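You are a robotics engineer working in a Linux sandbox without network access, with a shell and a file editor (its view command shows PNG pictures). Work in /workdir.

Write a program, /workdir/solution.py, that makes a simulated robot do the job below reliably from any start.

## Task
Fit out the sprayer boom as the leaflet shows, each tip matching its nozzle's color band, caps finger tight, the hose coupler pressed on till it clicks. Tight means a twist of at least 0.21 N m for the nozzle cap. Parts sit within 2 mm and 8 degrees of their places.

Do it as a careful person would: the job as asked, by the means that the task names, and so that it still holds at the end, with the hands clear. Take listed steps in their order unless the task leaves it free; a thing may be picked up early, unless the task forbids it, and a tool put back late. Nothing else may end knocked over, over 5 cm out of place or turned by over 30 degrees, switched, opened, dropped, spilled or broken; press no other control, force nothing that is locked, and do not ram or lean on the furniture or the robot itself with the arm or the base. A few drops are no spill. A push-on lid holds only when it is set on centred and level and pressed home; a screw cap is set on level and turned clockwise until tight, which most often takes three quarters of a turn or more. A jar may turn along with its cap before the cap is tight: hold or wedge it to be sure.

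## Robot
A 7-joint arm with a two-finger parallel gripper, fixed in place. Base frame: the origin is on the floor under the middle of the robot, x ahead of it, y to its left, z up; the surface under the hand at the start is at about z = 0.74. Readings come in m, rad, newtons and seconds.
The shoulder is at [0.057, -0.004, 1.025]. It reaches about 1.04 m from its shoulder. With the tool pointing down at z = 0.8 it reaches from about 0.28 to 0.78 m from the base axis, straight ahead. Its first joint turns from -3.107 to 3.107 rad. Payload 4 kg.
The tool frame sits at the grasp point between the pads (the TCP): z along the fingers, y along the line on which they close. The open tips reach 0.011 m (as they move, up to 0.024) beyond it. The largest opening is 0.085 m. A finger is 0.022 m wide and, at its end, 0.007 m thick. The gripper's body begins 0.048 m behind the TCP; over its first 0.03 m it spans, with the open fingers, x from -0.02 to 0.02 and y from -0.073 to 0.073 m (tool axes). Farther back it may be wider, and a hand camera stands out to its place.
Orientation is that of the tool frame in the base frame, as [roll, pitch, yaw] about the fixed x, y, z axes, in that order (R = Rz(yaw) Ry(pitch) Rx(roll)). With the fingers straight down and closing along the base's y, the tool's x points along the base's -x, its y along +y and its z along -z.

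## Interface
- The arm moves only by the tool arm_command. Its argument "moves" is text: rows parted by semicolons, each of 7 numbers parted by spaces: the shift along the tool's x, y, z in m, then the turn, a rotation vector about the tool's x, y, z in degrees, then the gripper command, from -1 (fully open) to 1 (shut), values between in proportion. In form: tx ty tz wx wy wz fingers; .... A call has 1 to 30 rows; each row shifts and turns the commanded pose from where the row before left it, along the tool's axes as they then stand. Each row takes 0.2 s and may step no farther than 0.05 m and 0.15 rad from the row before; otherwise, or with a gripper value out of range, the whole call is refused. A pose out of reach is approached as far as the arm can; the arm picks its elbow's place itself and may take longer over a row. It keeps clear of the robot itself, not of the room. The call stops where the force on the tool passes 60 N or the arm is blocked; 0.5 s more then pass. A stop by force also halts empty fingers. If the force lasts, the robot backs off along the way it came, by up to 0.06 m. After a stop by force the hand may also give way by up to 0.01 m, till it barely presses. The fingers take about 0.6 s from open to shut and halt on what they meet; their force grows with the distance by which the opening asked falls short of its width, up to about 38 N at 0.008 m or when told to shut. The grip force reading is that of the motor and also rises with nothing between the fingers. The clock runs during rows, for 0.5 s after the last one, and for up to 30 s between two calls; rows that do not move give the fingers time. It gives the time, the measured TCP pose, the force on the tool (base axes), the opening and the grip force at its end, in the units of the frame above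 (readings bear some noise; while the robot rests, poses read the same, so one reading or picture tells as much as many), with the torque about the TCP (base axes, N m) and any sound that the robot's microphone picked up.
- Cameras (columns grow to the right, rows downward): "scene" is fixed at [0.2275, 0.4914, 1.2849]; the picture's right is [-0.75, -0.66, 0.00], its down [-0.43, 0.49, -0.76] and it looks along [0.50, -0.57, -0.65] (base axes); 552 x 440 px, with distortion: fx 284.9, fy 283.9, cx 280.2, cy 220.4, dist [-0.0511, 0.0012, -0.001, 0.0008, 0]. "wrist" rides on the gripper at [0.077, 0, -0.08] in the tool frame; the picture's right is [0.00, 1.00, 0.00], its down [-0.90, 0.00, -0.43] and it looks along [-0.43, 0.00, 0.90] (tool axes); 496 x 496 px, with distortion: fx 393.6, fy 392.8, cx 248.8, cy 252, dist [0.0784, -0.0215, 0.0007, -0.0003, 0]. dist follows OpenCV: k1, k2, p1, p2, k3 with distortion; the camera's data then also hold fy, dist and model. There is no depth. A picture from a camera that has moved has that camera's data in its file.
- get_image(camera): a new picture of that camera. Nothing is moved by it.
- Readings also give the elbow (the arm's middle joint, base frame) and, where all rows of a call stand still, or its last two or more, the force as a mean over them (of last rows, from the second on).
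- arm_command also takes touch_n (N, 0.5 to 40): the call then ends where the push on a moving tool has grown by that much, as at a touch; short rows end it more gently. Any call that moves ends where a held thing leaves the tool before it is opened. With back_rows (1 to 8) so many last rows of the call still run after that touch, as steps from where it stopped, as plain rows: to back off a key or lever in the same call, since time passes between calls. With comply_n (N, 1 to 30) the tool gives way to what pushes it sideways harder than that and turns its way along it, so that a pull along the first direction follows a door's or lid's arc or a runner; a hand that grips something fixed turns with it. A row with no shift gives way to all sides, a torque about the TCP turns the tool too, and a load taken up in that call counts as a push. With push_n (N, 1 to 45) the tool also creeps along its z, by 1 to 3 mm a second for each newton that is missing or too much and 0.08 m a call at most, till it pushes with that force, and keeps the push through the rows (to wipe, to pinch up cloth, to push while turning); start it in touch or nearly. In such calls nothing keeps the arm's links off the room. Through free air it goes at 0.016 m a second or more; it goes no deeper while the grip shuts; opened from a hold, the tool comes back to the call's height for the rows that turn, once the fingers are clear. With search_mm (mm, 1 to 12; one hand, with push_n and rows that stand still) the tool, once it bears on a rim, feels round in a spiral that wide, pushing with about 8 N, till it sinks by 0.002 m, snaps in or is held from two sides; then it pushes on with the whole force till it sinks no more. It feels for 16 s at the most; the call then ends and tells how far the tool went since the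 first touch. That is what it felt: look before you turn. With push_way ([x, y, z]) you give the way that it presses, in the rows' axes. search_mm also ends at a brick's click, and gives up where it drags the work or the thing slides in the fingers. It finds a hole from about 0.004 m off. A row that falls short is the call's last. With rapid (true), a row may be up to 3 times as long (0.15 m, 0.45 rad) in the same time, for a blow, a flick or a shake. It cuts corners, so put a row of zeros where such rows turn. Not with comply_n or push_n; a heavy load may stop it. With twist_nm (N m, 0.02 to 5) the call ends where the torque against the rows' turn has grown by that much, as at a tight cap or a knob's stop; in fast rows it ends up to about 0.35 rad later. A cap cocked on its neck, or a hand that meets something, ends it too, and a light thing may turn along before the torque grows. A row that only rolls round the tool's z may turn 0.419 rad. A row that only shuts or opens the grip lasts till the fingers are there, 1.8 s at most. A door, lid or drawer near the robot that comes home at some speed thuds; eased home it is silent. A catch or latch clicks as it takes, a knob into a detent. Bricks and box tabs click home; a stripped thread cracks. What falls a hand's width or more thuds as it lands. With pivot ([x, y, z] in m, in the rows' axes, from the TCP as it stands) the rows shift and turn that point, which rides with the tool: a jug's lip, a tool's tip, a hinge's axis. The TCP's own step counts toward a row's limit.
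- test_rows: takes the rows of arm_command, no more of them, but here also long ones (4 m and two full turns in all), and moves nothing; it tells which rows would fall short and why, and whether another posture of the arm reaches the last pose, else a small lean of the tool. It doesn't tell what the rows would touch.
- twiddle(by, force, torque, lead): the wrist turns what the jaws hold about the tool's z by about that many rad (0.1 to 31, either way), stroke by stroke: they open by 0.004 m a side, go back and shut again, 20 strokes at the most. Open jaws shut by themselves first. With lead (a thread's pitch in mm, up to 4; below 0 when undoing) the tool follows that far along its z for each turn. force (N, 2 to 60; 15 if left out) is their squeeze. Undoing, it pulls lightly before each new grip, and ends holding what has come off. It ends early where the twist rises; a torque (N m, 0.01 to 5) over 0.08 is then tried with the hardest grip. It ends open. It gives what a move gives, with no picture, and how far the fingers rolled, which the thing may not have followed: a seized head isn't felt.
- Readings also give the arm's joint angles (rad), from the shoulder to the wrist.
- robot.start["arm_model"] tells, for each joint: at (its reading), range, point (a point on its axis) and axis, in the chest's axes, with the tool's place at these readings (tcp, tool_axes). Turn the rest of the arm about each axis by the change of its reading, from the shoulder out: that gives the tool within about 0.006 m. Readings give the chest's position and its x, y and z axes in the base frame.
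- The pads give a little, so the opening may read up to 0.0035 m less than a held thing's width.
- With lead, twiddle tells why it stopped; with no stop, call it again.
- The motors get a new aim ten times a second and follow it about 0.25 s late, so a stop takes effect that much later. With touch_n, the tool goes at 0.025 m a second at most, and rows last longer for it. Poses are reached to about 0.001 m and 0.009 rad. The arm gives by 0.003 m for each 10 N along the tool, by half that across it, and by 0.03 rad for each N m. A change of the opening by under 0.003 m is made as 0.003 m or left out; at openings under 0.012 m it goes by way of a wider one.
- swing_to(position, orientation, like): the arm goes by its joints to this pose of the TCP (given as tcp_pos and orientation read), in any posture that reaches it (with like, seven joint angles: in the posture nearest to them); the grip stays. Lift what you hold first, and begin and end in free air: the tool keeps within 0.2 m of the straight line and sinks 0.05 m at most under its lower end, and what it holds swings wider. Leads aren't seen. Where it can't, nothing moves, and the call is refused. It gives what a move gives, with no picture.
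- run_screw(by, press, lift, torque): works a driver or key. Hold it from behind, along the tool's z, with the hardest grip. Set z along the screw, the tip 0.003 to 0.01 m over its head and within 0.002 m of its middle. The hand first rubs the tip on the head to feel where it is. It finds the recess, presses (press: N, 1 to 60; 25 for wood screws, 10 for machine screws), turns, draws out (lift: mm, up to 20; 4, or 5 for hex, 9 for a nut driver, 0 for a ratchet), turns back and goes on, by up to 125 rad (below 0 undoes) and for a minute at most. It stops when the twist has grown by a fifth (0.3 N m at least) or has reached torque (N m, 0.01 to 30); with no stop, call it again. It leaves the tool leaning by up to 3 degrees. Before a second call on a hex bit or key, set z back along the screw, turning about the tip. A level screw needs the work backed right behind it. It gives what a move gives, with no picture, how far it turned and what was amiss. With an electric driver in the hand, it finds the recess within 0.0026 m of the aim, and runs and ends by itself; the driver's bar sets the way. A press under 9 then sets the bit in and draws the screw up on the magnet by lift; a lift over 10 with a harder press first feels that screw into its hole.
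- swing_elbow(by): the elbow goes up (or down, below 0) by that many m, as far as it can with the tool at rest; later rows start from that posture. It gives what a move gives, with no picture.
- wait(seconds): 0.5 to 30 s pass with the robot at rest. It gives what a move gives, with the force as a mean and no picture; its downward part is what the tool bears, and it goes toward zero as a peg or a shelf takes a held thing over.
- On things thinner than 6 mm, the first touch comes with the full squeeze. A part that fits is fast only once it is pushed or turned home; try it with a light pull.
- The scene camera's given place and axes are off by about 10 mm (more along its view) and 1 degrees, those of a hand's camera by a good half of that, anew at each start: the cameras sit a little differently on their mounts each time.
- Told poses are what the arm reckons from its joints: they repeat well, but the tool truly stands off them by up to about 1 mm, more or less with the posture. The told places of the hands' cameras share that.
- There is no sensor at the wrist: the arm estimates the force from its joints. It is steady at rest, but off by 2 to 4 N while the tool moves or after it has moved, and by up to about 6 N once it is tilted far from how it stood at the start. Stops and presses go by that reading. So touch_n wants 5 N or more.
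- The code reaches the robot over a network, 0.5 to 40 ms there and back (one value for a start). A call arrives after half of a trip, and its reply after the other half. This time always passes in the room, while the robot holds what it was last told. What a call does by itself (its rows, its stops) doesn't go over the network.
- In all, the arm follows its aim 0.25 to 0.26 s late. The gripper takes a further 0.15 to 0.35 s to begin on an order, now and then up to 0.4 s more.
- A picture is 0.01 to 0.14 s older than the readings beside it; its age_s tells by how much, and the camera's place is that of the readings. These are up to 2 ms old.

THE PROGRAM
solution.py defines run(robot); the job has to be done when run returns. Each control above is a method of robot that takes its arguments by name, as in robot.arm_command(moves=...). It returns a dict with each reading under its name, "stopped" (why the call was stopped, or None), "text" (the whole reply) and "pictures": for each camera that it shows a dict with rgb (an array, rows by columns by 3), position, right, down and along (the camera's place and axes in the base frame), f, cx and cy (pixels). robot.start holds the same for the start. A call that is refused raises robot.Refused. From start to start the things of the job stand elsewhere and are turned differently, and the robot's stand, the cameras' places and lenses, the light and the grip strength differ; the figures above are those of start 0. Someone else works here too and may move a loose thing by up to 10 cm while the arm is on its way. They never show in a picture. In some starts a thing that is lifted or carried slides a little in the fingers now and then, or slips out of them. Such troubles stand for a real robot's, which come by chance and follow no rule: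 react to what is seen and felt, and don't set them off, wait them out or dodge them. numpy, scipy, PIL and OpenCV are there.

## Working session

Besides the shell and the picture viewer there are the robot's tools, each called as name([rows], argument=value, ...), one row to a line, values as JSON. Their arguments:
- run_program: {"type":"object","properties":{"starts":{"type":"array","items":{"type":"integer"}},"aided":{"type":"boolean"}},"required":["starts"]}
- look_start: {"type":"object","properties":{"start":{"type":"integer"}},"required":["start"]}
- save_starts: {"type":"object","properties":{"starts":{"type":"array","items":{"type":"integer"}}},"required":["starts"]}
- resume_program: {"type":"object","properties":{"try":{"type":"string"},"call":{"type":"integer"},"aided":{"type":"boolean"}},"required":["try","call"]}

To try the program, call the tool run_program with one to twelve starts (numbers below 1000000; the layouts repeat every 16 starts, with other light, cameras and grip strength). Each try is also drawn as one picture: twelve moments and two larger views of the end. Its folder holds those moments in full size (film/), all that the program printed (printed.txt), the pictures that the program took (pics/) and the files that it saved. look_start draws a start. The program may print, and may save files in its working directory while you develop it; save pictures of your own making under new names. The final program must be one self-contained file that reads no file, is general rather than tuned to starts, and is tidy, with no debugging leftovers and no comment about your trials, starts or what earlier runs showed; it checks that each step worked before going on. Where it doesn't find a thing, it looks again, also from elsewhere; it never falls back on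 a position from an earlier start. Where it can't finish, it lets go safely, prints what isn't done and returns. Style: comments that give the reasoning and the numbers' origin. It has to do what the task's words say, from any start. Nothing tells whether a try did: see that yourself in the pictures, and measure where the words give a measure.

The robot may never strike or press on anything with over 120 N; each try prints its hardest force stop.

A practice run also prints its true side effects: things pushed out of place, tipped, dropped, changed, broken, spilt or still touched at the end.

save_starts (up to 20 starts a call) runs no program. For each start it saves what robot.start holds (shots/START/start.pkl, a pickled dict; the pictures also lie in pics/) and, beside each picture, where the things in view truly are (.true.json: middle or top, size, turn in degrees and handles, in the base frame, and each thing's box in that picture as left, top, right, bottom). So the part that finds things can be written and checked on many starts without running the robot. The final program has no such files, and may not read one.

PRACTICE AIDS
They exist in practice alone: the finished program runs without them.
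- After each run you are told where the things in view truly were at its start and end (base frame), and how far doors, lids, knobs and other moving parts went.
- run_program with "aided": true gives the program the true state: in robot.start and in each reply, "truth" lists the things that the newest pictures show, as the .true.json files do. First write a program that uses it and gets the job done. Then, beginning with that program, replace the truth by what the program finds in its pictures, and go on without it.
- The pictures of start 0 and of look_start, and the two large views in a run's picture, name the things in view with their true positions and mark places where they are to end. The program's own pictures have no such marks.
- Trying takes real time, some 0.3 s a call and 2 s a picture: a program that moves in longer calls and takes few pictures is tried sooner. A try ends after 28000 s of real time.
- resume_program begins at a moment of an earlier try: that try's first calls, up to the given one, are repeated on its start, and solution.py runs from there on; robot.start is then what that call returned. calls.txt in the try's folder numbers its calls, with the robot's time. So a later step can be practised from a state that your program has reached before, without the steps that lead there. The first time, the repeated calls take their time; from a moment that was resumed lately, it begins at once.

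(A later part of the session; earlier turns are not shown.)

```bash
cd /workdir && ls && cat build.sh && wc -l src/*.py dbg.py && cat src/70_job.py
```

```text
ba.py
ba2.py
build.sh
data.py
dbg.py
exp_cap.py
exp_drop.py
exp_m1.py
exp_m2.py
exp_m3.py
exp_m4.py
exp_r.py
exp_rel.py
exp_rows.py
exp_s.py
exp_survey.py
exp_w.py
exp_w2.py
exp_w3.py
exp_w4.py
explore_lib.py
fcal.py
geo.py
lg.sh
lying.pkl
main.py
model.py
mont.py
par.py
pics
pics.py
runs
short.sh
shots
solution.py
src
src_old1
start0
sub.py
t1.py
t10.py
t11.py
t12.py
t13.py
t14.py
t15.py
t16.py
t17.py
t18.py
t19.py
t2.py
t20.py
t21.py
t22.py
t23.py
t3.py
t4.py
t5.py
t6.py
t7.py
t8.py
t9.py
v
viz.py
cd /workdir; cat src/[0-9]*.py dbg.py > main.py; cat main.py $1 > solution.py
   95 src/10_base.py
  167 src/20_arm.py
  154 src/30_view.py
  132 src/35_solids.py
  125 src/37_fit.py
   33 src/40_calib.py
  307 src/50_bench.py
  256 src/60_plan.py
  157 src/65_scout.py
  323 src/70_job.py
   30 dbg.py
 1779 total


# --------------------------------------------------------------------- job

# Heights of a part's foot over the rim of its nozzle or the top of the inlet:
# where it is centred, still clear of the seat; where it is set on; where it is
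# home. Cap and coupler are then pushed on lightly; a washer is left to drop in.
Heights = collections.namedtuple("Heights", "clear set_on home push")
HEIGHTS = {shape: Heights(*np.array(heights) * MM) for shape, heights in {
    STRAINER: (-24.5, -27, -38, 0.3), WASHER: (2.5, 0, -6, -0.6), CAP: (2, -8, -12.3, 3), COUPLER: (3, -17, -19, 3),
    **{tip: (0.5, -2.2, -2.2, 0.3) for tip in TIPS.values()}}.items()}
THREAD_PITCH = 1.5 * MM   # a cap sinks by 4.3 mm in three turns
TIGHT = 0.4               # N m: the 0.21 asked, with room for the error of the reading
PRESS = 54                # N: over the 45 that a push fit may take, under the arm's stop at 60
STILL_HELD = 0.36         # a part fits with 0.4 or more where it was gripped, with less once it has slid
MOST_TRIES = 10


class Step:
    """A part to be put on a seat."""

    def __init__(self, shape, seat):
        self.shape, self.seat, self.heights = shape, seat, HEIGHTS[shape]
        self.part = Body(shape, seat.at(self.heights.home))
        self.stance = None    # set while a part may be on the seat
        self.tries = 0

    def __str__(self):
        return f"the {self.shape.name} on the {self.seat.shape.name}"


class Fitter(Scout):
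    """Puts the parts on the boom, checks each, and mends what went wrong."""

    def __init__(self, robot):
        super().__init__(robot)
        self.planner = None
        self.steps = []
        self.lost = {}        # for a shape, where a part of it was last known to be

    # ---- taking and letting go

    @property
    def held(self):
        return self.grip.part.carried(self.arm.p, self.arm.axes)

    def relocate(self, body, view, span, others):
        """Shifts a body level to where one picture shows it. Returns whether it shows."""
        trial = body.carried()
        seek(trial, [view], span, others=others)
        quality = fit([trial], [view], [2, 2, 0, 0, 0, 5 * body.lying], others=others) * painted(trial, [view], others)
        note("  relocate", len(KEPT) - 1, body.shape.name, quality, (trial.p - body.p) / MM)
        if quality > GOOD_FIT:
            body.p, body.axes = trial.p, trial.axes
        return quality > GOOD_FIT

    def take(self, stance):
        arm, bench, grip, part = self.arm, self.bench, stance.grip, stance.body
        arm.width = stance.opening
        self.travel(*stance.pose(HOVER))
        if not self.relocate(part, self.snap(), 6 * MM, bench.near(part.p, [part])):
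            self.planner.failed.append(stance.pose())
            self.miss(part, "is not where it was seen")
        if not arm.settle(*stance.pose(), grip.point, 0.4 * MM):
            self.planner.failed.append(stance.pose())
            raise Trouble(f"the fingers met something on the way to the {part.shape.name}")
        if stance.lift:       # to get round a thin part, the pads have to rest on the top
            arm.move(arm.aim_p - (stance.lift + 0.5 * MM) * UP)
        inside = part.carried(-arm.axes.T @ arm.p, arm.axes.T)
        # About 20 N hold a light part; what is turned or pressed needs the full 38 N.
        arm.set_opening(grip.least_width - (9 if part.shape in (CAP, COUPLER) else 4) * MM)
        note("  opening", arm.opening / MM, arm.reading["finger_force"], inside.p / MM - grip.part.p / MM)
        # The pads give, and empty jaws go on to the opening asked.
        if not grip.least_width - 2.5 * MM < arm.opening < grip.width + 1.5 * MM:
            arm.set_opening(stance.opening)
            self.planner.failed.append(stance.pose())
            self.miss(part, "is not between the pads")
        grip.shut_on(inside)
        self.grip = grip
        bench.loose.remove(part)
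        if not self.rise():
            raise Trouble(f"the {part.shape.name} did not come up")

    def miss(self, part, why):
        self.bench.loose = [other for other in self.bench.loose if other is not part]
        self.lost[part.shape] = part.middle
        raise Trouble(f"the {part.shape.name} {why}")

    def rise(self):
        arm = self.arm
        return arm.move(*arm.within_reach(arm.aim_p + HOVER * UP, arm.aim_axes), step=12 * MM)

    def let_go(self, opening):
        """Eases the grip before it opens, since squeezed rubber springs back."""
        for width in [*(self.arm.opening + np.array([-0.7, 2.5]) * MM if self.grip else ()), opening]:
            self.arm.set_opening(width)
        self.grip = None
        self.rise()

    def set_aside(self, transfer):
        take, give = transfer.take, transfer.give
        note(" detour", take.grip.pitch / DEG, take.grip.point[0], take.cost, give.cost, give.body.p, give.body.axis)
        self.take(take)
        self.travel(*give.pose(HOVER))
        self.arm.feel_to(*give.pose())
        self.let_go(give.opening)
        if give.body.lying:   # it may have rolled or tipped over
            self.search(give.body.shape, give.body.middle)
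        else:
            self.bench.loose.append(give.body)

    def put_down(self):
        """Puts the held part on a free spot, by feel, since its place in the fingers is in doubt."""
        arm, stance = self.arm, self.planner.put_away(self.grip)
        with contextlib.suppress(Trouble):
            if stance:
                self.travel(*stance.pose(HOVER))
        if arm.holds():
            arm.feel_to(at_height(arm.aim_p, self.bench.table))

    def free_hand(self, step):
        """After a mishap: puts down what is held, or notes where it fell."""
        arm = self.arm
        if self.grip:
            if arm.holds():
                self.put_down()
            self.lost[step.shape] = self.held.middle
            if apart(self.held.middle, step.seat.p) > 0.04:
                step.stance = None
        self.let_go(arm.opening + 10 * MM if self.grip else arm.width)

    # ---- fitting

    def fetch(self, step):
        """Takes a part for a step, and returns the stance in which it is to be set on."""
        bench, shape, seat = self.bench, step.shape, step.seat
        if shape in self.lost or not bench.parts(shape):
            self.search(shape, self.lost.pop(shape, seat.p))
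        goal = Body(shape, seat.at(step.heights.set_on))
        for detours in itertools.count():
            if not bench.parts(shape):
                step.tries += MOST_TRIES // 3       # a few searches of the whole bench are enough
                raise Trouble(f"no {shape.name} is to be seen")
            transfer = cheapest(self.planner.direct(part, goal, seat) for part in bench.parts(shape))
            cramped = transfer.take.cost if transfer else np.inf
            # A part that is upside down takes two quarter turns, and one more move if it is cramped.
            detour = cramped > 3 and detours < 3 and cheapest(
                self.planner.detour(part, goal, seat) for part in bench.parts(shape))
            if detour and detour.take.cost < cramped - 2:
                self.set_aside(detour)
            elif transfer:
                note(f"{step}", "cost", transfer.cost, "pitch", round(transfer.take.grip.pitch / DEG), "off", transfer.take.grip.point[0], transfer.take.body.p, transfer.take.cost, transfer.give.cost, "lift", transfer.give.lift / MM)
                self.take(transfer.take)
                return transfer.give
            else:
                self.miss(bench.parts(shape)[0], "lies where it cannot be taken")

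    def set_on(self, step):
        """Carries the held part over its seat, checks both from there, centres
        the part and lowers it by feel."""
        arm, stance, seat = self.arm, step.stance, step.seat
        self.travel(*stance.pose(HOVER))
        view, part, seen = self.snap(), self.held, seat.carried()
        stash("over", self, seat)
        quality = fit([part], [view], [1, 1, 0, 0, 0, 0], frame=arm.axes)
        note("  held", quality, (part.p - self.held.p) @ arm.axes / MM)
        # If a part never looks right against this background, feeling has to do.
        if step.tries <= MOST_TRIES // 2 and (quality < STILL_HELD or np.linalg.norm(part.p - self.held.p) > 1.5 * MM):
            raise Trouble(f"the {step.shape.name} has slid in the fingers")
        self.relocate(seen, view, 0, [part, *self.bench.fitted_on(seat)])
        if apart(seen.p, seat.p) < 1.5 * MM:
            stance.body.p = at_height(seen.p, stance.body.p[2])
        way = step.heights.clear - step.heights.set_on
        centred = arm.settle(*stance.pose(way), self.grip.point, 0.25 * MM)
        if centred:
            arm.move(arm.aim_p - (way + step.heights.push) * UP, step=way / 5, touch_n=12)
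        note("  set", centred, (self.held.p - stance.body.p - stance.lift * UP) / MM, arm.force)
        if not (centred and arm.holds() and self.held.p[2] < stance.body.p[2] + stance.lift + 4 * MM):
            if step.shape is CAP:
                self.bench.fitted.remove(self.bench.fitted_on(seat)[-1])        # the tip is checked anew
            raise Trouble(f"the {step.shape.name} did not go onto its seat")

    def sits(self, step, views):
        """Whether the pictures show the part level and at home."""
        part = step.part.carried()
        quality = fit([part], views, [1, 1, 0, 0, 0, 0], others=[step.seat, *self.bench.fitted_on(step.seat)])
        note("  sits", len(KEPT) - 1, len(views), quality, (part.p - step.part.p) / MM)
        stash("seated", self, step.seat, step.part)
        return quality > GOOD_FIT and apart(part.p, step.part.p) < 1.5 * MM

    def clear_seat(self, step):
        """Shuts the fingers over a seat. That pushes a part on the rim into the
        bore, or catches one that stands askew, which is then taken off."""
        arm, stance = self.arm, step.stance
        step.stance = None
        arm.width = stance.grip.width + 25 * MM
        self.travel(*stance.pose(HOVER))
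        arm.settle(*stance.pose(0.8 * MM), stance.grip.point)
        # For cap and coupler the pads are beside the seat, which they must not grip.
        arm.set_opening(stance.grip.width - 5 * MM if step.shape in (CAP, COUPLER) else 0)
        note("  fish", arm.opening / MM)
        if arm.holds() and arm.move(arm.aim_p + 10 * MM * UP, step=2 * MM, touch_n=15):
            self.grip = stance.grip
            raise Trouble(f"the {step.shape.name} stood askew")
        self.let_go(stance.opening)

    def check_seated(self, step):
        """For a strainer, washer or tip, which drop home by their weight."""
        self.travel(*step.stance.pose(HOVER))
        if self.sits(step, [self.snap()]) or self.sits(step, self.look_round(step.seat.p, 0.17, -10 * DEG)):
            return
        self.clear_seat(step)
        # Nothing stands over the rim now: a part that shows in the bore is in.
        views = self.look_round(step.seat.p, 0.17, -10 * DEG)
        note("  painted", painted(step.part, views, [step.seat]))
        if painted(step.part, views, [step.seat]) < 0.7:
            self.miss(step.part, "is not in its nozzle")

    def twist(self, run):
        """Turns the cap along a run of stances, and goes back with open fingers.
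        Returns the turns made and whether the torque ended them."""
        arm, cap = self.arm, run[0].body
        start, opening = arm.roll(cap.p, heading_and_lean(arm.axes)[0]), arm.width
        arm.set_opening(run[0].grip.width - 12 * MM)
        # The hand bears down by 1 mm, about 3 N, and follows the thread.
        arm.follow([stance.pose((stance.heading - run[0].heading) / (2 * np.pi) * THREAD_PITCH - MM)
                    for stance in run], twist_nm=TIGHT)
        stopped = "torque" in (arm.reading["stopped"] or "")
        angle = start - arm.roll(cap.p, heading_and_lean(arm.axes)[0])
        arm.set_opening(opening)
        cap.p[2] -= angle / (2 * np.pi) * THREAD_PITCH
        arm.follow([stance.pose() for stance in run[min(int(abs(angle) / HEADING_STEP), len(run) - 1)::-1]])
        return angle / (2 * np.pi), stopped

    def tighten(self, step):
        """Screws the cap down till the torque stops two strokes in a row."""
        arm = self.arm
        run = self.planner.stroke(step.stance.body.carried(), step.seat)
        note("  stroke", run[0].grip.pitch / DEG, len(run))
        opening = arm.width = min(stance.opening for stance in run)
        self.travel(*run[0].pose(HOVER))
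        arm.settle(*run[0].pose(), run[0].grip.point)
        arm.set_opening(run[0].grip.width - 5 * MM)
        found = abs(arm.opening - run[0].grip.width) < 2.5 * MM
        arm.set_opening(opening)
        turns, stops = 0.0, 0
        while found and stops < 2 and turns < 5:
            turned, stopped = self.twist(run)
            turns, stops = turns + turned, (stops + 1) * stopped
            note("  turns", turns, stops)
            found = stopped or turned > 0.05
        if stops == 2 and turns > 2:
            self.rise()
            return
        # Tight a whole turn early, the cap is cocked: it is backed off before it is taken away.
        if stops:
            arm.follow([stance.pose() for stance in run])
            for _ in range(int((turns + 0.3) * 2 * np.pi / HEADING_STEP / (len(run) - 1)) + 1):
                self.twist(run[::-1])
        self.rise()
        self.clear_seat(step)
        self.miss(step.part, "is not on its nozzle")

    def press_home(self, step):
        """Presses the coupler straight down till it clicks."""
        arm = self.arm
        if not self.grip:
            self.clear_seat(step)
            self.miss(step.part, "is not on the inlet")
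        for _ in range(16):
            if not arm.clicked:
                arm.bear(PRESS)
                note("  press", (self.held.p - step.part.p) / MM, arm.force, arm.reading.get("heard"))
        for _ in range(8):
            arm.bear(0)
        note("  eased", (self.held.p - step.part.p) / MM, arm.force, arm.reading.get("heard"))
        if not arm.clicked:
            raise Trouble("the coupler did not click")
        self.let_go(step.stance.opening)

    def do(self, step):
        if not step.stance:
            step.stance = self.fetch(step)
            self.arm.clicked = False
            self.set_on(step)
            if step.shape is not COUPLER:
                self.let_go(step.stance.opening)
        {CAP: self.tighten, COUPLER: self.press_home}.get(step.shape, self.check_seated)(step)
        self.lost.pop(step.shape, None)
        self.bench.fitted.append(step.part)

    def undone(self):
        return [step for step in self.steps if step.part not in self.bench.fitted]

    def fit_out(self):
        self.survey()
        self.planner = Planner(self.arm, self.bench, self.mount)
        # The leaflet's order: the red nozzle, then the other two together, then the coupler.
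        self.steps = [Step(shape or TIPS[colour], self.bench.nozzles[colour])
                      for colours in (["red"], ["blue", "yellow"])
                      for shape in (STRAINER, WASHER, None, CAP) for colour in colours]
        self.steps.append(Step(COUPLER, self.bench.inlet))
        while self.undone():
            step = self.undone()[0]
            step.tries += 1
            try:
                self.do(step)
            except Trouble as trouble:
                note("TROUBLE", trouble)
                self.free_hand(step)
                if step.tries >= MOST_TRIES:
                    raise
                print(f"Trying again, since {trouble}.")


def run(robot):
    fitter = Fitter(robot)
    try:
        fitter.fit_out()
        print("The boom is fitted out.")
    except (Trouble, robot.Refused) as trouble:
        print(f"Giving up, since {trouble}. Not done: {', '.join(map(str, fitter.undone())) or 'the whole job'}.")
    fitter.rise()
```

```bash
cd /workdir && cat src/10_base.py src/20_arm.py dbg.py sub.py lg.sh
```

```text
import collections
import contextlib
import functools
import itertools
import weakref

import cv2
import numpy as np
from scipy import ndimage
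from scipy.optimize import least_squares
from scipy.spatial.transform import Rotation

MM = 1e-3
DEG = np.pi / 180
UP = np.array([0.0, 0.0, 1.0])
TABLE_Z = 0.74            # as given; refined from the pictures of the boom
MAX_OPENING = 85 * MM


class Trouble(Exception):
    """A step that could not be done."""


# ---------------------------------------------------------------- geometry

def unit(v):
    return v / np.maximum(np.linalg.norm(v, axis=-1, keepdims=True), 1e-12)


def flat(v):
    return np.asarray(v, float) * [1, 1, 0]


def at_height(p, z):
    return np.array([p[0], p[1], z])


def apart(a, b):
    """Distance seen from above."""
    return np.linalg.norm(flat(a - b), axis=-1)


def direction(angle, slope=0.0):
    return np.array([np.cos(angle) * np.cos(slope), np.sin(angle) * np.cos(slope), np.sin(slope)])


def bearing(v):
    return np.arctan2(v[1], v[0])


def wrap(angle, lowest=-np.pi):
    return (angle - lowest) % (2 * np.pi) + lowest


def ramp(value, zero, one):
    return np.clip((value - zero) / (one - zero), 0, 1)


def turn(rotvec):
    return cv2.Rodrigues(np.asarray(rotvec, float))[0]


def rotvec(matrix):
    return Rotation.from_matrix(matrix).as_rotvec()


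def angle_between(a, b):
    return np.arctan2(np.linalg.norm(np.cross(a, b)), a @ b)


def swing(a, b):
    """The shortest turn (rotation vector) from direction a to direction b."""
    return unit(np.cross(a, b)) * angle_between(a, b)


def hand_axes(heading, lean=(0, 0, 0)):
    """Fingers down with the camera on the side `heading`, then turned by `lean`."""
    return turn(lean) @ turn(UP * heading) @ np.diag([1.0, -1.0, -1.0])


def pitched(heading, pitch):
    """Hand axes turned about the closing line; a positive pitch lowers the camera."""
    return hand_axes(heading, pitch * direction(heading + np.pi / 2))


def heading_and_lean(axes):
    lean = swing(-UP, axes[:, 2])
    return bearing(turn(-lean) @ axes[:, 0]), lean


def fingertip_reach(opening):
    """How far the tips stand beyond the TCP. Each finger swings on a 57.5 mm
    link, which gives the stated 11 mm when open and 24 mm when shut."""
    return np.sqrt((57.5 * MM) ** 2 - (opening / 2 - 5.7 * MM) ** 2) - 33.1 * MM


# --------------------------------------------------------------------- arm

TOUCH = 8                 # N; the force reading wanders by up to 6 N in free air


class Arm:
    """Moves to absolute poses. Rows are steps from the commanded pose, which
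    no reading tells, so it is kept here as aim_p and aim_axes."""

    # The last joint ends where the camera faces the robot, so headings are
    # counted from "camera outward" and never turned across that side.
    LOWEST_ROLL = -160 * DEG
    LEAST_STRETCH, MOST_STRETCH = 0.36, 0.975       # just inside the elbow's range

    def __init__(self, robot):
        self.robot = robot
        model = robot.start["arm_model"]
        joints = np.array(model["point"])
        self.shoulder = np.array(robot.start["chest position"]) + at_height(joints[0], joints[1, 2])
        self.upper_arm = np.linalg.norm(joints[3] - joints[1])
        self.forearm = np.linalg.norm(joints[5] - joints[3])
        self.hand = np.linalg.norm(model["tcp"] - joints[5])
        self.width = MAX_OPENING      # the opening asked
        self.clicked = False
        self._note(robot.start)
        self.aim_here()

    def _note(self, reading):
        self.reading = reading
        self.p = np.array(reading["tcp_pos"])
        self.axes = Rotation.from_euler("xyz", reading["orientation"]).as_matrix()
        self.opening = reading["opening"]
        self.force = np.array(reading.get("mean force", reading["contact_force"]))
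        self.clicked |= any(sound in (reading.get("heard") or "") for sound in ("snap", "click"))

    def aim_here(self):
        """Counts the next rows from the measured pose, as the robot does after a stop."""
        self.aim_p, self.aim_axes = self.p, self.axes

    def on_aim(self):
        """Whether the tool is where it was sent, to little over the stated 1 mm and 0.009 rad."""
        return np.linalg.norm(self.p - self.aim_p) < 1.5 * MM and np.linalg.norm(rotvec(self.axes.T @ self.aim_axes)) < 0.012

    def azimuth(self, p):
        return bearing(p - self.shoulder)

    def roll(self, p, heading):
        return wrap(heading - self.azimuth(p), self.LOWEST_ROLL)

    def stretch(self, p, axes):
        """Shoulder-to-wrist distance as a share of the straight arm's."""
        wrist = p - self.hand * axes[:, 2]
        return np.linalg.norm(wrist - self.shoulder) / (self.upper_arm + self.forearm)

    def ease(self, p, axes):
        """How far a pose is from the arm's limits, with the elbow on top: under 0
        is too near, 1 is easy. The wrist bends by 117 degrees at most, and the
        joints beside it end at 175 degrees."""
        to_wrist = p - self.hand * axes[:, 2] - self.shoulder
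        span = np.linalg.norm(to_wrist)
        side = unit(np.cross(UP, to_wrist))
        cosine = (self.forearm ** 2 + span ** 2 - self.upper_arm ** 2) / (2 * self.forearm * span)
        forearm = turn(side * np.arccos(np.clip(cosine, -1, 1))) @ to_wrist / span
        # Where the wrist is nearly straight, the elbow takes up a sideways lean.
        hinge, bend = np.cross(forearm, axes[:, 2]) + 0.3 * side, angle_between(forearm, axes[:, 2]) / DEG
        roll = max(angle_between(hinge, -axes[:, 1]), abs(self.roll(p, heading_and_lean(axes)[0]))) / DEG
        stretch = self.stretch(p, axes)
        return min(1, (self.MOST_STRETCH - stretch) / 0.04, (stretch - self.LEAST_STRETCH) / 0.04, (112 - bend) / 10,
                   (75 - angle_between(hinge, side) / DEG) / 20, (155 - roll) / 20)

    def within_reach(self, p, axes):
        """The pose, leaning outward or inward as little as the arm's length asks."""
        about = np.cross(direction(self.azimuth(p)), UP)
        for _ in range(45):
            stretch = self.stretch(p, axes)
            if self.LEAST_STRETCH <= stretch <= self.MOST_STRETCH:
                break
            axes = turn(about * DEG * np.sign(stretch - self.LEAST_STRETCH)) @ axes
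        return p, axes

    def follow(self, poses, **options):
        """Runs through the poses, in rows short enough to be taken. Returns
        whether all of them were run."""
        rows = []
        p, axes = self.aim_p, self.aim_axes
        for next_p, next_axes in poses:
            count = int(max(np.linalg.norm(next_p - p) / 0.048, np.linalg.norm(rotvec(axes.T @ next_axes)) / 0.145)) + 1
            for left in range(count, 0, -1):
                # The robot takes shifts in whole tenths of a millimetre; the next row makes up the rest.
                shift = np.round(axes.T @ (next_p - p) / left, 4)
                spin = np.round(rotvec(axes.T @ next_axes) / left / DEG, 2)
                p, axes = p + axes @ shift, axes @ turn(spin * DEG)
                numbers = [*shift, *spin, 1 - 2 * self.width / MAX_OPENING]
                rows.append((" ".join(f"{number:.4f}" for number in numbers), p, axes))
        for first in range(0, len(rows), 30):
            batch = rows[first:first + 30]
            self._note(self.robot.arm_command(moves="; ".join(row[0] for row in batch), **options))
            _, self.aim_p, self.aim_axes = batch[-1]
            if self.reading["stopped"] or "out of reach" in self.reading["text"]:
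                note("  STOP", self.reading["stopped"], self.reading["text"].split("]]")[-1].replace("\n", " ")[:150], self.p, self.force, self.reading["joint angles"])
                self.aim_here()
                return False
        return True

    def line(self, start, end, step=35 * MM, turn_step=0.12):
        """Poses along a straight line, turning the way that the wrist allows."""
        (p0, axes0), (p1, axes1) = start, end
        heading0, lean0 = heading_and_lean(axes0)
        heading1, lean1 = heading_and_lean(axes1)
        spin = (self.roll(p1, heading1) - self.roll(p0, heading0)
                + wrap(self.azimuth(p1) - self.azimuth(p0)))
        count = int(max(np.linalg.norm(p1 - p0) / step,
                        (abs(spin) + np.linalg.norm(lean1 - lean0)) / turn_step)) + 1
        return [(p0 + s * (p1 - p0), hand_axes(heading0 + s * spin, lean0 + s * (lean1 - lean0)))
                for s in np.arange(1, count + 1) / count]

    def move(self, p, axes=None, step=35 * MM, **options):
        end = (p, self.aim_axes if axes is None else axes)
        poses = self.line((self.aim_p, self.aim_axes), end, step)
        # The extra row lets the arm come to rest before a picture is taken.
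        return self.follow(poses + [end], **options)

    def feel_to(self, p, axes=None):
        """Moves gently, ending at a touch. Returns whether the way was free."""
        return self.move(p, axes, step=5 * MM, touch_n=TOUCH)

    def settle(self, p, axes, point, tolerance=0.5 * MM):
        """Comes down to a pose so that a point of the tool stands at its place.
        Friction in the joints swallows small corrections and scatters each
        landing by 0.25 mm, so it lands anew, corrected by half the error, till
        one is near enough. Returns whether the way was free."""
        aim = p
        for count in range(12):
            lift = 0 if count else 4 * MM
            way = [(aim + height * UP, axes) for height in (4 * MM, 4 * MM, (4 * MM + lift) / 2, lift, lift)]
            if not self.follow(self.line((self.aim_p, self.aim_axes), way[0], 5 * MM) + way[1:], touch_n=TOUCH):
                return False
            error = p + lift * UP + axes @ point - self.p - self.axes @ point
            if count and np.linalg.norm(error * [1, 1, 0.7]) < tolerance + count * 0.03 * MM:
                break
            aim = aim + error * (0.5 if count else 1)
        note("   settle", count, error / MM)
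        return True

    def set_opening(self, width):
        self.width = np.clip(width, 0, MAX_OPENING)
        self.follow([(self.aim_p, self.aim_axes)] * 2)

    def holds(self):
        """Empty jaws go on to the opening asked."""
        return self.opening > self.width + 1.2 * MM

    def bear(self, force):
        """Steps toward pressing straight down with a force. The arm gives by at
        least 0.15 mm for each newton, so the step never goes too far."""
        self.move(self.aim_p + (self.force - force * UP) * 0.15 * MM)

    def elbow_up(self, p, heading):
        """Swings to a plumb pose in the posture with the elbow on top."""
        like = [self.azimuth(p), 0.3, 0.0, 1.5, 0.0, 1.3, self.roll(p, heading)]
        axes = hand_axes(heading)
        self._note(self.robot.swing_to(
            position=p.tolist(), orientation=Rotation.from_matrix(axes).as_euler("xyz").tolist(),
            like=[float(q) for q in like]))
        self.aim_here()



import os, pickle, time
np.set_printoptions(suppress=True, precision=4, linewidth=220)
NOTES, KEPT, STASH, T0 = [], [], [], time.time()
LIVE = not os.path.exists('src')
def note(*a):
    s = " ".join(f"{x:.3f}" if isinstance(x, (float, np.floating)) else str(x) for x in a)
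    NOTES.append(s)
    if LIVE:
        with open('log.txt', 'a') as f: print(s, file=f)
def plain(b): return b and (b.shape.name, b.p.copy(), b.axis.copy())
def state(F):
    B = F.bench
    return dict(mount=(F.mount.place, F.mount.axes, F.mount.gains), held=F.grip and plain(F.grip.part), wall=time.time() - T0, cpu=time.process_time(), t=F.arm.reading['t'],
                bench=B and dict(middle=B.middle, outward=B.outward, nozzles={k: plain(v) for k, v in B.nozzles.items()}, inlet=plain(B.inlet), leaflet=B.leaflet, rack=B.rack,
                                 loose=[plain(b) for b in B.loose], fitted=[plain(b) for b in B.fitted]))
def dump():
    if LIVE: pickle.dump((KEPT, STASH), open('kept.pkl', 'wb'))
def keep(F, r):
    import inspect
    KEPT.append(dict(cam={k: v for k, v in r['pictures']['wrist'].items() if k != 'rgb'}, p=F.arm.p, axes=F.arm.axes, opening=F.arm.opening, truth=r.get('truth'), keys=list(r),
                     q=F.arm.reading['joint angles'], who=[f.function for f in inspect.stack(0)[2:6]], **state(F)))
    dump()
def stash(tag, F, *more):
    STASH.append(dict(tag=tag, n=len(KEPT), more=[plain(m) if isinstance(m, Body) else m for m in more], **state(F))); dump()
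def print(*a, file=None):
    import builtins
    if file or not LIVE: builtins.print(*a, file=file)
    else: note("PRINT", *a)
def sub(f,a,b,n=1):
    f='/workdir/src/'+[x for x in __import__('os').listdir('/workdir/src') if x.startswith(f)][0]
    s=open(f).read();assert s.count(a)>=1,(f,a);open(f,'w').write(s.replace(a,b) if n==0 else s.replace(a,b,n))
def between(f,a,b,new):
    f='/workdir/src/'+[x for x in __import__('os').listdir('/workdir/src') if x.startswith(f)][0]
    s=open(f).read();i=s.index(a);j=s.index(b,i) if b else len(s);open(f,'w').write(s[:i]+new+s[j:])
for d in "$@"; do echo "== $d"; grep -E "^the |^TROUBLE|^PRINT (Giv|The)|detour" runs/$d/log.txt | sed -E 's/^the ([a-z]+ )?([a-z]{3})[a-z]* on the ([a-z]).*pitch (-?[0-9]+).*/\2>\3\4/; s/^TROUBLE (the (red |blue |yellow )?[a-z]+ )?/!/; s/ detour.*/det/; s/is not where it was seen/moved/; s/Not done.*//; s/lies where it cannot be taken/NOGRIP/; s/is not between the pads/pads/; s/has slid in the fingers/slid/; s/no .* is to be seen/UNSEEN/; s/is not [io]n (its|the) .*/notin/; s/stood askew/askew/; s/did not go onto its seat/noseat/; s/met something.*/met/; s/PRINT The boom.*/DONE/' | uniq -c | sed -E 's/^ *1 //; s/^ *([0-9]+) /\1x/' | tr '\n' ' ' | cut -c1-1500; echo; done
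```

```bash
cd /workdir && cat src/60_plan.py src/65_scout.py
```

```text
# ------------------------------------------------------------------- grips

# Cross sections (z, x from, x to, y from, y to) in mm: of a finger, from the
# middle of its pad's tip edge, and of the hand with its camera, from the TCP.
FINGER = [(0, -11, 11, 0, 8), (-8, -11, 11, 0, 13), (-36, -13, 13, 0, 27), (-38, -19.5, 19.5, 0, 28),
          (-50, -20, 20, 0, 34)]
HAND = [(-28, -22, 22, -58, 58), (-46, -24, 24, -77, 77), (-75, -26, 26, -78, 78), (-83, -68, 52, -72, 72),
        (-135, -68, 102, -55, 55), (-200, -58, 102, -58, 58), (-340, -60, 60, -60, 60)]
CAMERA = [(-60, 24, 128, -38, 38), (-140, 24, 128, -54, 54)]

# Where a part is gripped, in mm: its width, the height on it, and how far
# behind the fingertips that point lies. The pads do not fit into a nozzle, so
# small parts are held by the very tips; a washer squeezes out unless they span its edge.
HOLDS = {STRAINER: (17.3, 31, 3.8), WASHER: (17.5, 1.9, 2.5), CAP: (33.6, 10.5, 6.5), COUPLER: (31.4, 19, 9),
         **{tip: (12, 9.5, 3.8) for tip in TIPS.values()}}
# The body of a fallen tip lies too near the table, so that is taken by its collar.
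FALLEN_HOLDS = {**HOLDS, **{tip: (17.6, 1.15, 3) for tip in TIPS.values()}}
HOVER = 50 * MM           # from this far above, a part or seat is in sight and out of the fingers' shadow
OFFSETS = np.array([0, 5, -5, 7.5, -7.5, 9.3, -9.3]) * MM       # of a part from the middle of the 22 mm wide pads
HEADING_STEP = 5 * DEG


def skin(sections, step):
    """Points about `step` mm apart on the first section and the sides."""
    sections = np.array(sections, float)
    points = []
    for a, b in zip(sections, sections[1:]):
        for z, x0, x1, y0, y1 in np.linspace(a, b, int((a[0] - b[0]) / (1.5 * step)) + 1, endpoint=False):
            xs, ys = (np.linspace(low, high, int((high - low) / step) + 2) for low, high in ((x0, x1), (y0, y1)))
            points += [(x, y, z) for x in xs for y in ys if z == sections[0, 0] or x in (x0, x1) or y in (y0, y1)]
    return np.array(points) * MM


@functools.lru_cache(maxsize=None)
def hand_points(opening):
    finger = skin(FINGER, 6) + [0, opening / 2, fingertip_reach(opening)]
    return np.concatenate([finger, finger * [1, -1, 1], skin(CAMERA, 18), skin(HAND, 18)])


def cheapest(options):
    return min(filter(None, options), key=lambda option: option.cost, default=None)


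class Grip:
    """A way to hold a part: with the part upright, the hand is pitched by
    `pitch`, and the gripped point lies `offset` from the pads' middle line."""

    def __init__(self, part, pitch, offset):
        self.width, height, depth = np.array((HOLDS if part.axis[2] > 0.7 else FALLEN_HOLDS)[part.shape]) * MM
        self.least_width = self.width
        self.point = np.array([offset, 0, fingertip_reach(self.width) - depth])
        axis = pitched(0, pitch).T @ UP
        self.part = Body(part.shape, self.point - height * axis, axis)      # in tool axes

    @property
    def pitch(self):
        return np.arctan2(-self.part.axis[0], -self.part.axis[2])

    def fits(self):
        """Whether the pads stay off any collar that is wider than the grip."""
        across = np.outer(np.linspace(-1, 1, 9), np.cross(self.part.axis, [0, 1, 0]))
        for radius, height in self.part.shape.section:
            if 2 * radius > self.width + MM:
                chord = self.part.at(height) + across * np.sqrt(radius ** 2 - self.width ** 2 / 4)
                if np.any((abs(chord[:, 0]) < 12 * MM) & (chord[:, 2] < fingertip_reach(self.width) + 0.8 * MM)):
                    return False
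        return True

    def pose(self, body, heading):
        """The tool's pose when the part is where `body` is."""
        axes = body.carried().axes @ pitched(heading, self.pitch)
        return body.p - axes @ self.part.p, axes

    def shut_on(self, part):
        """Notes where the part truly is in tool axes; shutting centres it between the pads."""
        self.part = Body(part.shape, part.p * [1, 0, 1], part.axis * [1, 0, 1])


class RoughGrip:
    """Holds a lying part askew or by its ends, where there is no room for a
    proper grip. It may turn between the pads, so it is only laid down elsewhere."""

    def __init__(self, part, pitch, offset, skew):
        length, radius = part.shape.height, part.shape.radius
        self.width = round(length * abs(np.sin(skew)) + 2 * radius * abs(np.cos(skew)), 4)
        self.least_width, self.pitch, self.skew = min(length, radius), pitch, skew
        self.point = np.array([offset, 0, fingertip_reach(self.least_width) - radius / 2])
        axis = pitched(skew, pitch)[0]
        self.part = Body(part.shape, self.point - length / 2 * axis, axis)

    def pose(self, body, heading):
        axes = pitched(heading + self.skew, self.pitch)
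        return body.middle - axes @ self.point, axes

    def shut_on(self, _part):
        """Laying the part down needs no more exact place."""


class Stance:
    """The hand at a part: where it takes it or lets it go, `lift` above its place."""

    def __init__(self, grip, body, heading, opening, lift, cost):
        self.grip, self.body, self.heading = grip, body, heading
        self.opening, self.lift, self.cost = opening, lift, cost

    def pose(self, above=0.0):
        p, axes = self.grip.pose(self.body, self.heading)
        return p + (self.lift + above) * UP, axes


Transfer = collections.namedtuple("Transfer", "cost take give")


class Planner:
    """Chooses grips that the arm can reach and that keep the hand off everything
    else. A cost of 1 weighs as much as leaning the hand by 15 degrees."""

    def __init__(self, arm, bench, mount):
        self.arm, self.bench, self.mount = arm, bench, mount
        self.failed = []      # poses from which a part could not be taken

    def stances(self, grip, body, giving=False, seat=None, without=()):
        """For each heading, clockwise through the wrist's range, a stance or None.
        The hand stays as much higher as its pads need to clear the table or the
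        `seat`; only when `giving` may that be more than a trifle."""
        arm, bench = self.arm, self.bench
        floor = bench.floor(body.middle, below=body.bottom + 3 * MM)
        blocks = bench.blocks([body, *without])
        blocks = blocks[blocks[:, 6] > floor + MM]
        own = apart(blocks[:, :3], seat.p) < 3 * MM if seat else np.zeros(len(blocks), bool)
        blocks, below = blocks[~own], blocks[own]
        if body.lying:
            headings = bearing(body.axis) + np.array([0, np.pi])        # the pads close level
        else:
            headings = arm.azimuth(body.p) + np.arange(36, -36, -1) * HEADING_STEP
        for heading in headings:
            p, axes = grip.pose(body, heading)
            ease = min(arm.ease(p, axes), arm.ease(p + HOVER * UP, axes))
            shut = p + hand_points(grip.least_width) @ axes.T
            lift = max(0, floor + 0.1 * MM - shut[:, 2].min())
            if ease < 0 or lift > (8 if giving else 1) * MM:
                yield None
                continue
            lift = (below[:, 6] + 0.2 * MM - shut[:, 2:])[bench.beside(shut, below) < 0.5 * MM].max(initial=lift)
            eye = p + axes @ self.mount.place + HOVER * UP
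            hidden = not giving and any(other.hides(eye, body.middle[None])[0] for other in bench.near(body.p, [body]))
            likeness = sum(ramp(np.linalg.norm(p - q) / 0.03 + np.linalg.norm(axes - turned), 1.5, 0)
                           for q, turned in self.failed)
            cost = (1.5 * (1 - ease) + 2 * hidden + 2 * likeness + lift / (3 * MM)
                    + 0.1 * abs(arm.roll(p, heading_and_lean(axes)[0])))
            options = []
            # A narrower opening is the last resort in a tight place.
            for spare, penalty in ((12 * MM, 0), (7 * MM, 0.6), (4 * MM, 1.5)):
                gap = bench.clearance(p + lift * UP + hand_points(grip.width + spare) @ axes.T, blocks)
                if gap > 0:
                    tight = 3 * ramp(gap, 10 * MM, 0) ** 2 + 2 * ramp(gap, 2 * MM, 0)
                    options.append(Stance(grip, body, heading, grip.width + spare, lift, cost + penalty + tight))
                if not -4 * MM < gap < 6 * MM:
                    break
            yield cheapest(options)

    def grips(self, part, goal):
        """The grips that serve both attitudes, with their costs. The hand leans
        by 55 degrees at most: beyond that its body meets the table."""
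        tilts = np.array([angle_between(UP, body.axis) for body in (part, goal)])
        for offset in OFFSETS:
            cost = (abs(offset) / (8 * MM)) ** 3
            for pitch, side in itertools.product(tilts.mean() + np.arange(-55, 56, 5) * DEG, (-1, 1)):
                grip, lean = Grip(part, side * pitch, offset), abs(pitch - tilts).max()
                if pitch > -side * DEG and lean < 56 * DEG and grip.fits():
                    yield cost + lean / (15 * DEG), grip
            if part.lying and abs(goal.axis[2]) < 0.3:
                for pitch, skew in itertools.product(np.arange(-40, 41, 10) * DEG, np.arange(0, 180, 15) * DEG):
                    yield 2 + cost + abs(pitch) / (15 * DEG) + abs(np.sin(2 * skew)), RoughGrip(part, pitch, offset, skew)

    def transfer(self, part, goals, seat=None, without=()):
        """The easiest Transfer of a part to one of some goals of the same slope, or None."""
        best = None
        for cost, grip in sorted(self.grips(part, goals[0]), key=lambda entry: entry[0]) if goals else ():
            if best and cost > best.cost:
                break
            if part.lying and not any(self.stances(grip, part, without=without)):       # quick to rule out
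                continue
            give = cheapest(stance for goal in goals for stance in self.stances(grip, goal, True, seat, [part, *without]))
            if give and (not best or cost + give.cost < best.cost):
                take = cheapest(self.stances(grip, part, without=without))
                best = cheapest([best, take and Transfer(cost + take.cost + give.cost, take, give)])
        return best

    def free_spots(self):
        """Places on the table before the boom, the roomiest and easiest to reach first."""
        bench = self.bench
        spots = table_grid(bench.at(0, -0.14), (0.2, 0.06), 0.02, bench.table, bench.heading).reshape(-1, 3)
        room = np.minimum(bench.beside(spots, bench.blocks()).min(axis=1), 0.09)
        order = np.argsort(0.1 * abs(apart(spots, self.arm.shoulder) - 0.5) - room)
        chosen = []
        for spot in spots[order][room[order] > 0.035]:
            if all(apart(spot, other) > 0.07 for other in chosen):
                chosen.append(spot)
        return chosen[:3]

    @staticmethod
    def rests(shape, spot, slope):
        """A part on a spot, with its axis climbing by `slope` degrees, pointing all ways."""
        for yaw in range(0, 1 if slope == 90 else 360, 30):
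            rest = Body(shape, spot, direction(yaw * DEG, slope * DEG))
            rest.p += flat(spot - rest.middle) + (spot[2] - rest.bottom) * UP
            yield rest

    def put_away(self, grip):
        """A stance that stands the held part on a free spot, else lays it there, or None."""
        shape = grip.part.shape
        for slope, spot in itertools.product((90, LYING_SLOPE[shape]), self.free_spots()):
            stance = cheapest(stance for rest in self.rests(shape, spot, slope)
                              for stance in self.stances(grip, rest, giving=True))
            if stance:
                return stance
        return None

    def detour(self, part, goal, seat):
        """A Transfer to a free spot, or None. There the part is stood on its
        foot; else, if it is squat, let go at a slant from which it rights
        itself; else laid down so that it can be taken anew."""
        for slope in [90] + [65] * (part.shape not in (STRAINER, COUPLER)) + [LYING_SLOPE[part.shape]]:
            rests = [rest for spot in self.free_spots() for rest in self.rests(part.shape, spot, slope)]
            if slope < 45 and part.shape in (STRAINER, COUPLER):
                onward = filter(None, (self.transfer(rest, [goal], seat, [part]) for rest in rests))
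                rests = [transfer.take.body for transfer in sorted(onward, key=lambda transfer: transfer.cost)[:6]]
            transfer = self.transfer(part, rests)
            if transfer:
                return transfer
        return None

    def direct(self, part, goal, seat):
        """A Transfer straight to a seat, or None."""
        if part.axis[2] < 0.99 and part.shape not in (STRAINER, COUPLER):
            return None       # a squat part's attitude shows too vaguely for that
        # Off a flat top a washer can only be taken plumb. Where the hand has to
        # lean to reach the nozzle, the washer leans with it and goes in edge first.
        slopes = (90, 78, 66) if part.shape is WASHER else (90,)
        inward = self.arm.azimuth(goal.p) + np.pi
        goals = (Body(part.shape, goal.p, direction(inward, slope * DEG)) for slope in slopes)
        return next(filter(None, (self.transfer(part, [goal], seat) for goal in goals)), None)

    def stroke(self, cap, nozzle):
        """The run of stances for the best clockwise stroke on a cap."""
        runs = []
        for pitch in np.array([0, -10, 10, -20, 20, -28, 28, -35]) * DEG:
            stances = self.stances(Grip(cap, pitch, 0), cap, True, nozzle)
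            groups = itertools.groupby(stances, lambda stance: bool(stance) and stance.cost < 2.2)
            runs += [list(run) for usable, run in groups if usable]
        if not runs:
            raise Trouble("there is no room to turn the cap")
        return max(runs, key=lambda run: len(run) / (1 + abs(run[0].grip.pitch) / (30 * DEG)))


# ----------------------------------------------------------------- looking

WOOD = np.array([0.72, 0.62, 0.485])      # the table's colour, by which the pictures are balanced


class Scout:
    """Moves the hand about the bench and finds things with its camera."""

    def __init__(self, robot):
        self.robot, self.arm = robot, Arm(robot)
        self.mount = Mount.told(robot.start["pictures"]["wrist"], self.arm.p, self.arm.axes)
        self.bench = None
        self.grip = None      # set while a part is held
        # A second look comes from elsewhere, past any glare or thing in the way.
        self.veers = itertools.cycle(np.array([0, 30, -30]) * DEG)
        self.pitches = itertools.cycle(np.array([0, -12]) * DEG)

    def snap(self):
        reading = self.robot.get_image(camera="wrist")
        keep(self, reading)
        return View(reading["pictures"]["wrist"], self.mount, self.arm.p, self.arm.axes, self.arm.opening)

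    def travel(self, p, axes):
        """Goes up, across at the lowest height that is clear, and down. Loose
        parts may stand anywhere, so all the table counts as a strainer high."""
        arm, bench = self.arm, self.bench
        blocks = np.vstack([bench.blocks(), block(bench.middle, bench.table + STRAINER.height, radius=2)])
        points = hand_points(max(arm.width, round(arm.opening, 3)))
        if self.grip:
            part = self.grip.part
            points = np.vstack([points, [part.at(height) + part.axes @ direction(angle) * radius
                                         for radius, height in part.shape.section for angle in range(6)]])
        for height in np.arange(max(arm.aim_p[2], p[2]), 1.3, 0.015):
            corners = [(arm.aim_p, arm.aim_axes), (at_height(arm.aim_p, height), arm.aim_axes),
                       (at_height(p, height), axes), (p, axes)]
            legs = [[arm.within_reach(*pose) for pose in arm.line(a, b) + [b]] for a, b in zip(corners, corners[1:])]
            if all(bench.clearance(q + points @ turned.T, blocks) > 15 * MM for q, turned in legs[1]):
                if not arm.follow(sum(legs, [])):
                    raise Trouble(f"a move ended early ({arm.reading['stopped']})")
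                if not arm.on_aim():
                    arm.aim_here()
                return
        raise Trouble("there is no clear way")

    def look(self, target, distance, heading, pitch):
        """A picture of a place, from the nearest pose to the wished one that is
        easy and clear; None if there is no such pose."""
        arm = self.arm
        blocks, points = self.bench.blocks(), hand_points(arm.width)
        outward = turn(2 * DEG * np.cross(direction(arm.azimuth(target)), UP))
        changes = itertools.product((0, 20, -20, 45, -45, 90, -90), (0, -10, 10, -20, 20), (0, 0.03, 0.07))
        for veer, nod, back in sorted(changes, key=lambda change: np.abs(change) @ [1 / 30, 1 / 10, 1 / 0.03]):
            axes = pitched(heading + veer * DEG, pitch + nod * DEG)
            sight = self.mount.place + (distance + back) * self.mount.axes[:, 2]
            for _ in range(20):
                if arm.stretch(target - axes @ sight, axes) > 0.95:
                    axes = outward @ axes
            p = target - axes @ sight
            if arm.ease(p, axes) > 0.3 and self.bench.clearance(p + points @ axes.T, blocks) > 18 * MM:
                self.travel(p, axes)
                return self.snap()
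        return None

    def tour(self, sights, distance, pitch, opening=70 * MM):
        """Pictures of several (target, heading) pairs."""
        self.arm.width = opening
        return list(filter(None, (self.look(target, distance, heading, pitch) for target, heading in sights)))

    def look_round(self, target, distance, pitch):
        azimuth = self.arm.azimuth(target) + next(self.veers)
        return self.tour([(target, azimuth + side * 110 * DEG) for side in (-1, 0, 1)], distance, pitch)

    def face_boom(self):
        """Finds the boom's plate in the scene picture and swings the arm toward it."""
        arm = self.arm
        arm.move(at_height(arm.p, 1.1))
        for aside in (0, 0.7, -0.7, 0):       # the arm itself may hide the plate
            picture = self.robot.get_image(camera="scene")["pictures"]["scene"]
            view = View(picture, Mount.told(picture))
            score, middle, heading = spot_plate([view], arm.shoulder, 0.95, 5 * MM, np.arange(0, 180, 3) * DEG)
            azimuth = arm.azimuth(middle) if score > GREEN_PLATE else aside
            arm.elbow_up(at_height(arm.shoulder + 0.4 * direction(azimuth), 1.08), azimuth)
            if score > GREEN_PLATE:
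                return middle, heading
        raise Trouble("the boom is not to be seen")

    def measure_boom(self, veer):
        """Looks over the bench, then closely at the boom, with the hand turned
        by `veer`. Returns the pictures if they showed the boom and the pads,
        by which the hand's camera is corrected."""
        middle, heading = self.face_boom()
        self.bench = bench = Bench(middle, heading, self.arm.shoulder)
        ahead = bearing(bench.outward) + veer
        far = self.tour([(bench.at(along, 0.03), ahead) for along in np.linspace(-0.35, 0.35, 6)], 0.32, -25 * DEG)
        near = self.tour([(bench.at(along, -0.17), ahead - 2 * along) for along in np.linspace(0.36, -0.36, 7)], 0.3, 0)
        if not near:
            return []
        # Most of what the pictures show above the fingers is wood.
        self.mount.gains = WOOD / np.median([view.rgb[:300:4, ::4] for view in far + near], axis=(0, 1, 2))
        _, middle, heading = spot_plate(far + near, middle, 0.08, 2.5 * MM, heading + np.arange(-8, 8.1, 0.5) * DEG)
        self.bench = bench = Bench(middle, heading, self.arm.shoulder)
        bench.find_leaflet(far + near)
        rounds = ((-110, (-0.9, 0, 0.9)), (0, (0.75, -0.75)), (110, (-0.9, 0, 0.9)))
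        close = self.tour([(bench.at(along * NOZZLE_SPACING, 0, RIM_HEIGHT - 0.02), ahead + side * DEG)
                           for side, alongs in rounds for along in alongs], 0.2, 10 * DEG, opening=50 * MM)
        pad_views = near[1::2] + close[::3]
        seek_pads(self.mount, pad_views)
        pads = fit([], pad_views, [0] * 6, reaches=(5, 3, 2, 1.5), mount=self.mount)
        note("pads", pads)
        if pads < GOOD_FIT or not bench.find_boom(close):
            return []
        bench.find_leaflet(far + near)
        return far + near + close

    def survey(self):
        """Finds the boom, the leaflet, the rack and the parts."""
        told = self.mount
        for veer in (0, 20, -20):
            self.mount = Mount(told.place, told.axes)
            views = self.measure_boom(veer * DEG)
            if views:
                for shape, count in STOCK.items():
                    self.bench.find(shape, count, views, self.bench.grid(), [90, 0] if shape is COUPLER else [90])
                stash("survey", self)
                return
        raise Trouble("the nozzles are not to be seen")

    def search(self, shape, place):
        """Looks for one more part of a shape: round a place (a part is moved by
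        up to 0.1 m), farther round it (a part may roll), then all over the bench."""
        bench = self.bench
        place = at_height(place, bench.table)
        azimuth, ahead = self.arm.azimuth(place), bearing(bench.outward)
        ring = [(place + 0.14 * direction(azimuth + k * 60 * DEG), azimuth) for k in range(6)]
        rows = [(bench.at(side * along, behind), ahead + side * 50 * DEG)
                for side, behind in ((1, 0.05), (-1, -0.12), (1, -0.26)) for along in np.linspace(-0.45, 0.45, 7)]
        pitch = next(self.pitches)
        views = self.look_round(place, 0.27, pitch)
        for sights, span in (([], 0.16), (ring, 0.3), (rows, None)):
            views += self.tour(sights, 0.27, pitch)
            grid = table_grid(place, (span, span), 3 * MM, bench.table) if span else bench.grid()
            if self.spot(shape, views, grid, leaning=bool(sights)):
                # Close pictures tell a part from a look-alike, and show where it has come to rest.
                middle = bench.loose.pop().middle
                close = self.look_round(middle, 0.2, 0)
                if self.spot(shape, close, table_grid(middle, (0.05, 0.05), 3 * MM, bench.table), leaning=True):
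                    stash("found", self, bench.loose[-1])
                    return
                views += close

    def spot(self, shape, views, grid, leaning):
        """Finds one more part as it rests on a flat top, or else `leaning` on something."""
        bench, count = self.bench, len(self.bench.parts(shape)) + 1
        return (bench.find(shape, count, views, grid, [90, -90, LYING_SLOPE[shape]])
                or leaning and bench.find(shape, count, views, grid, range(-70, 71, 20), most_spots=3))
```

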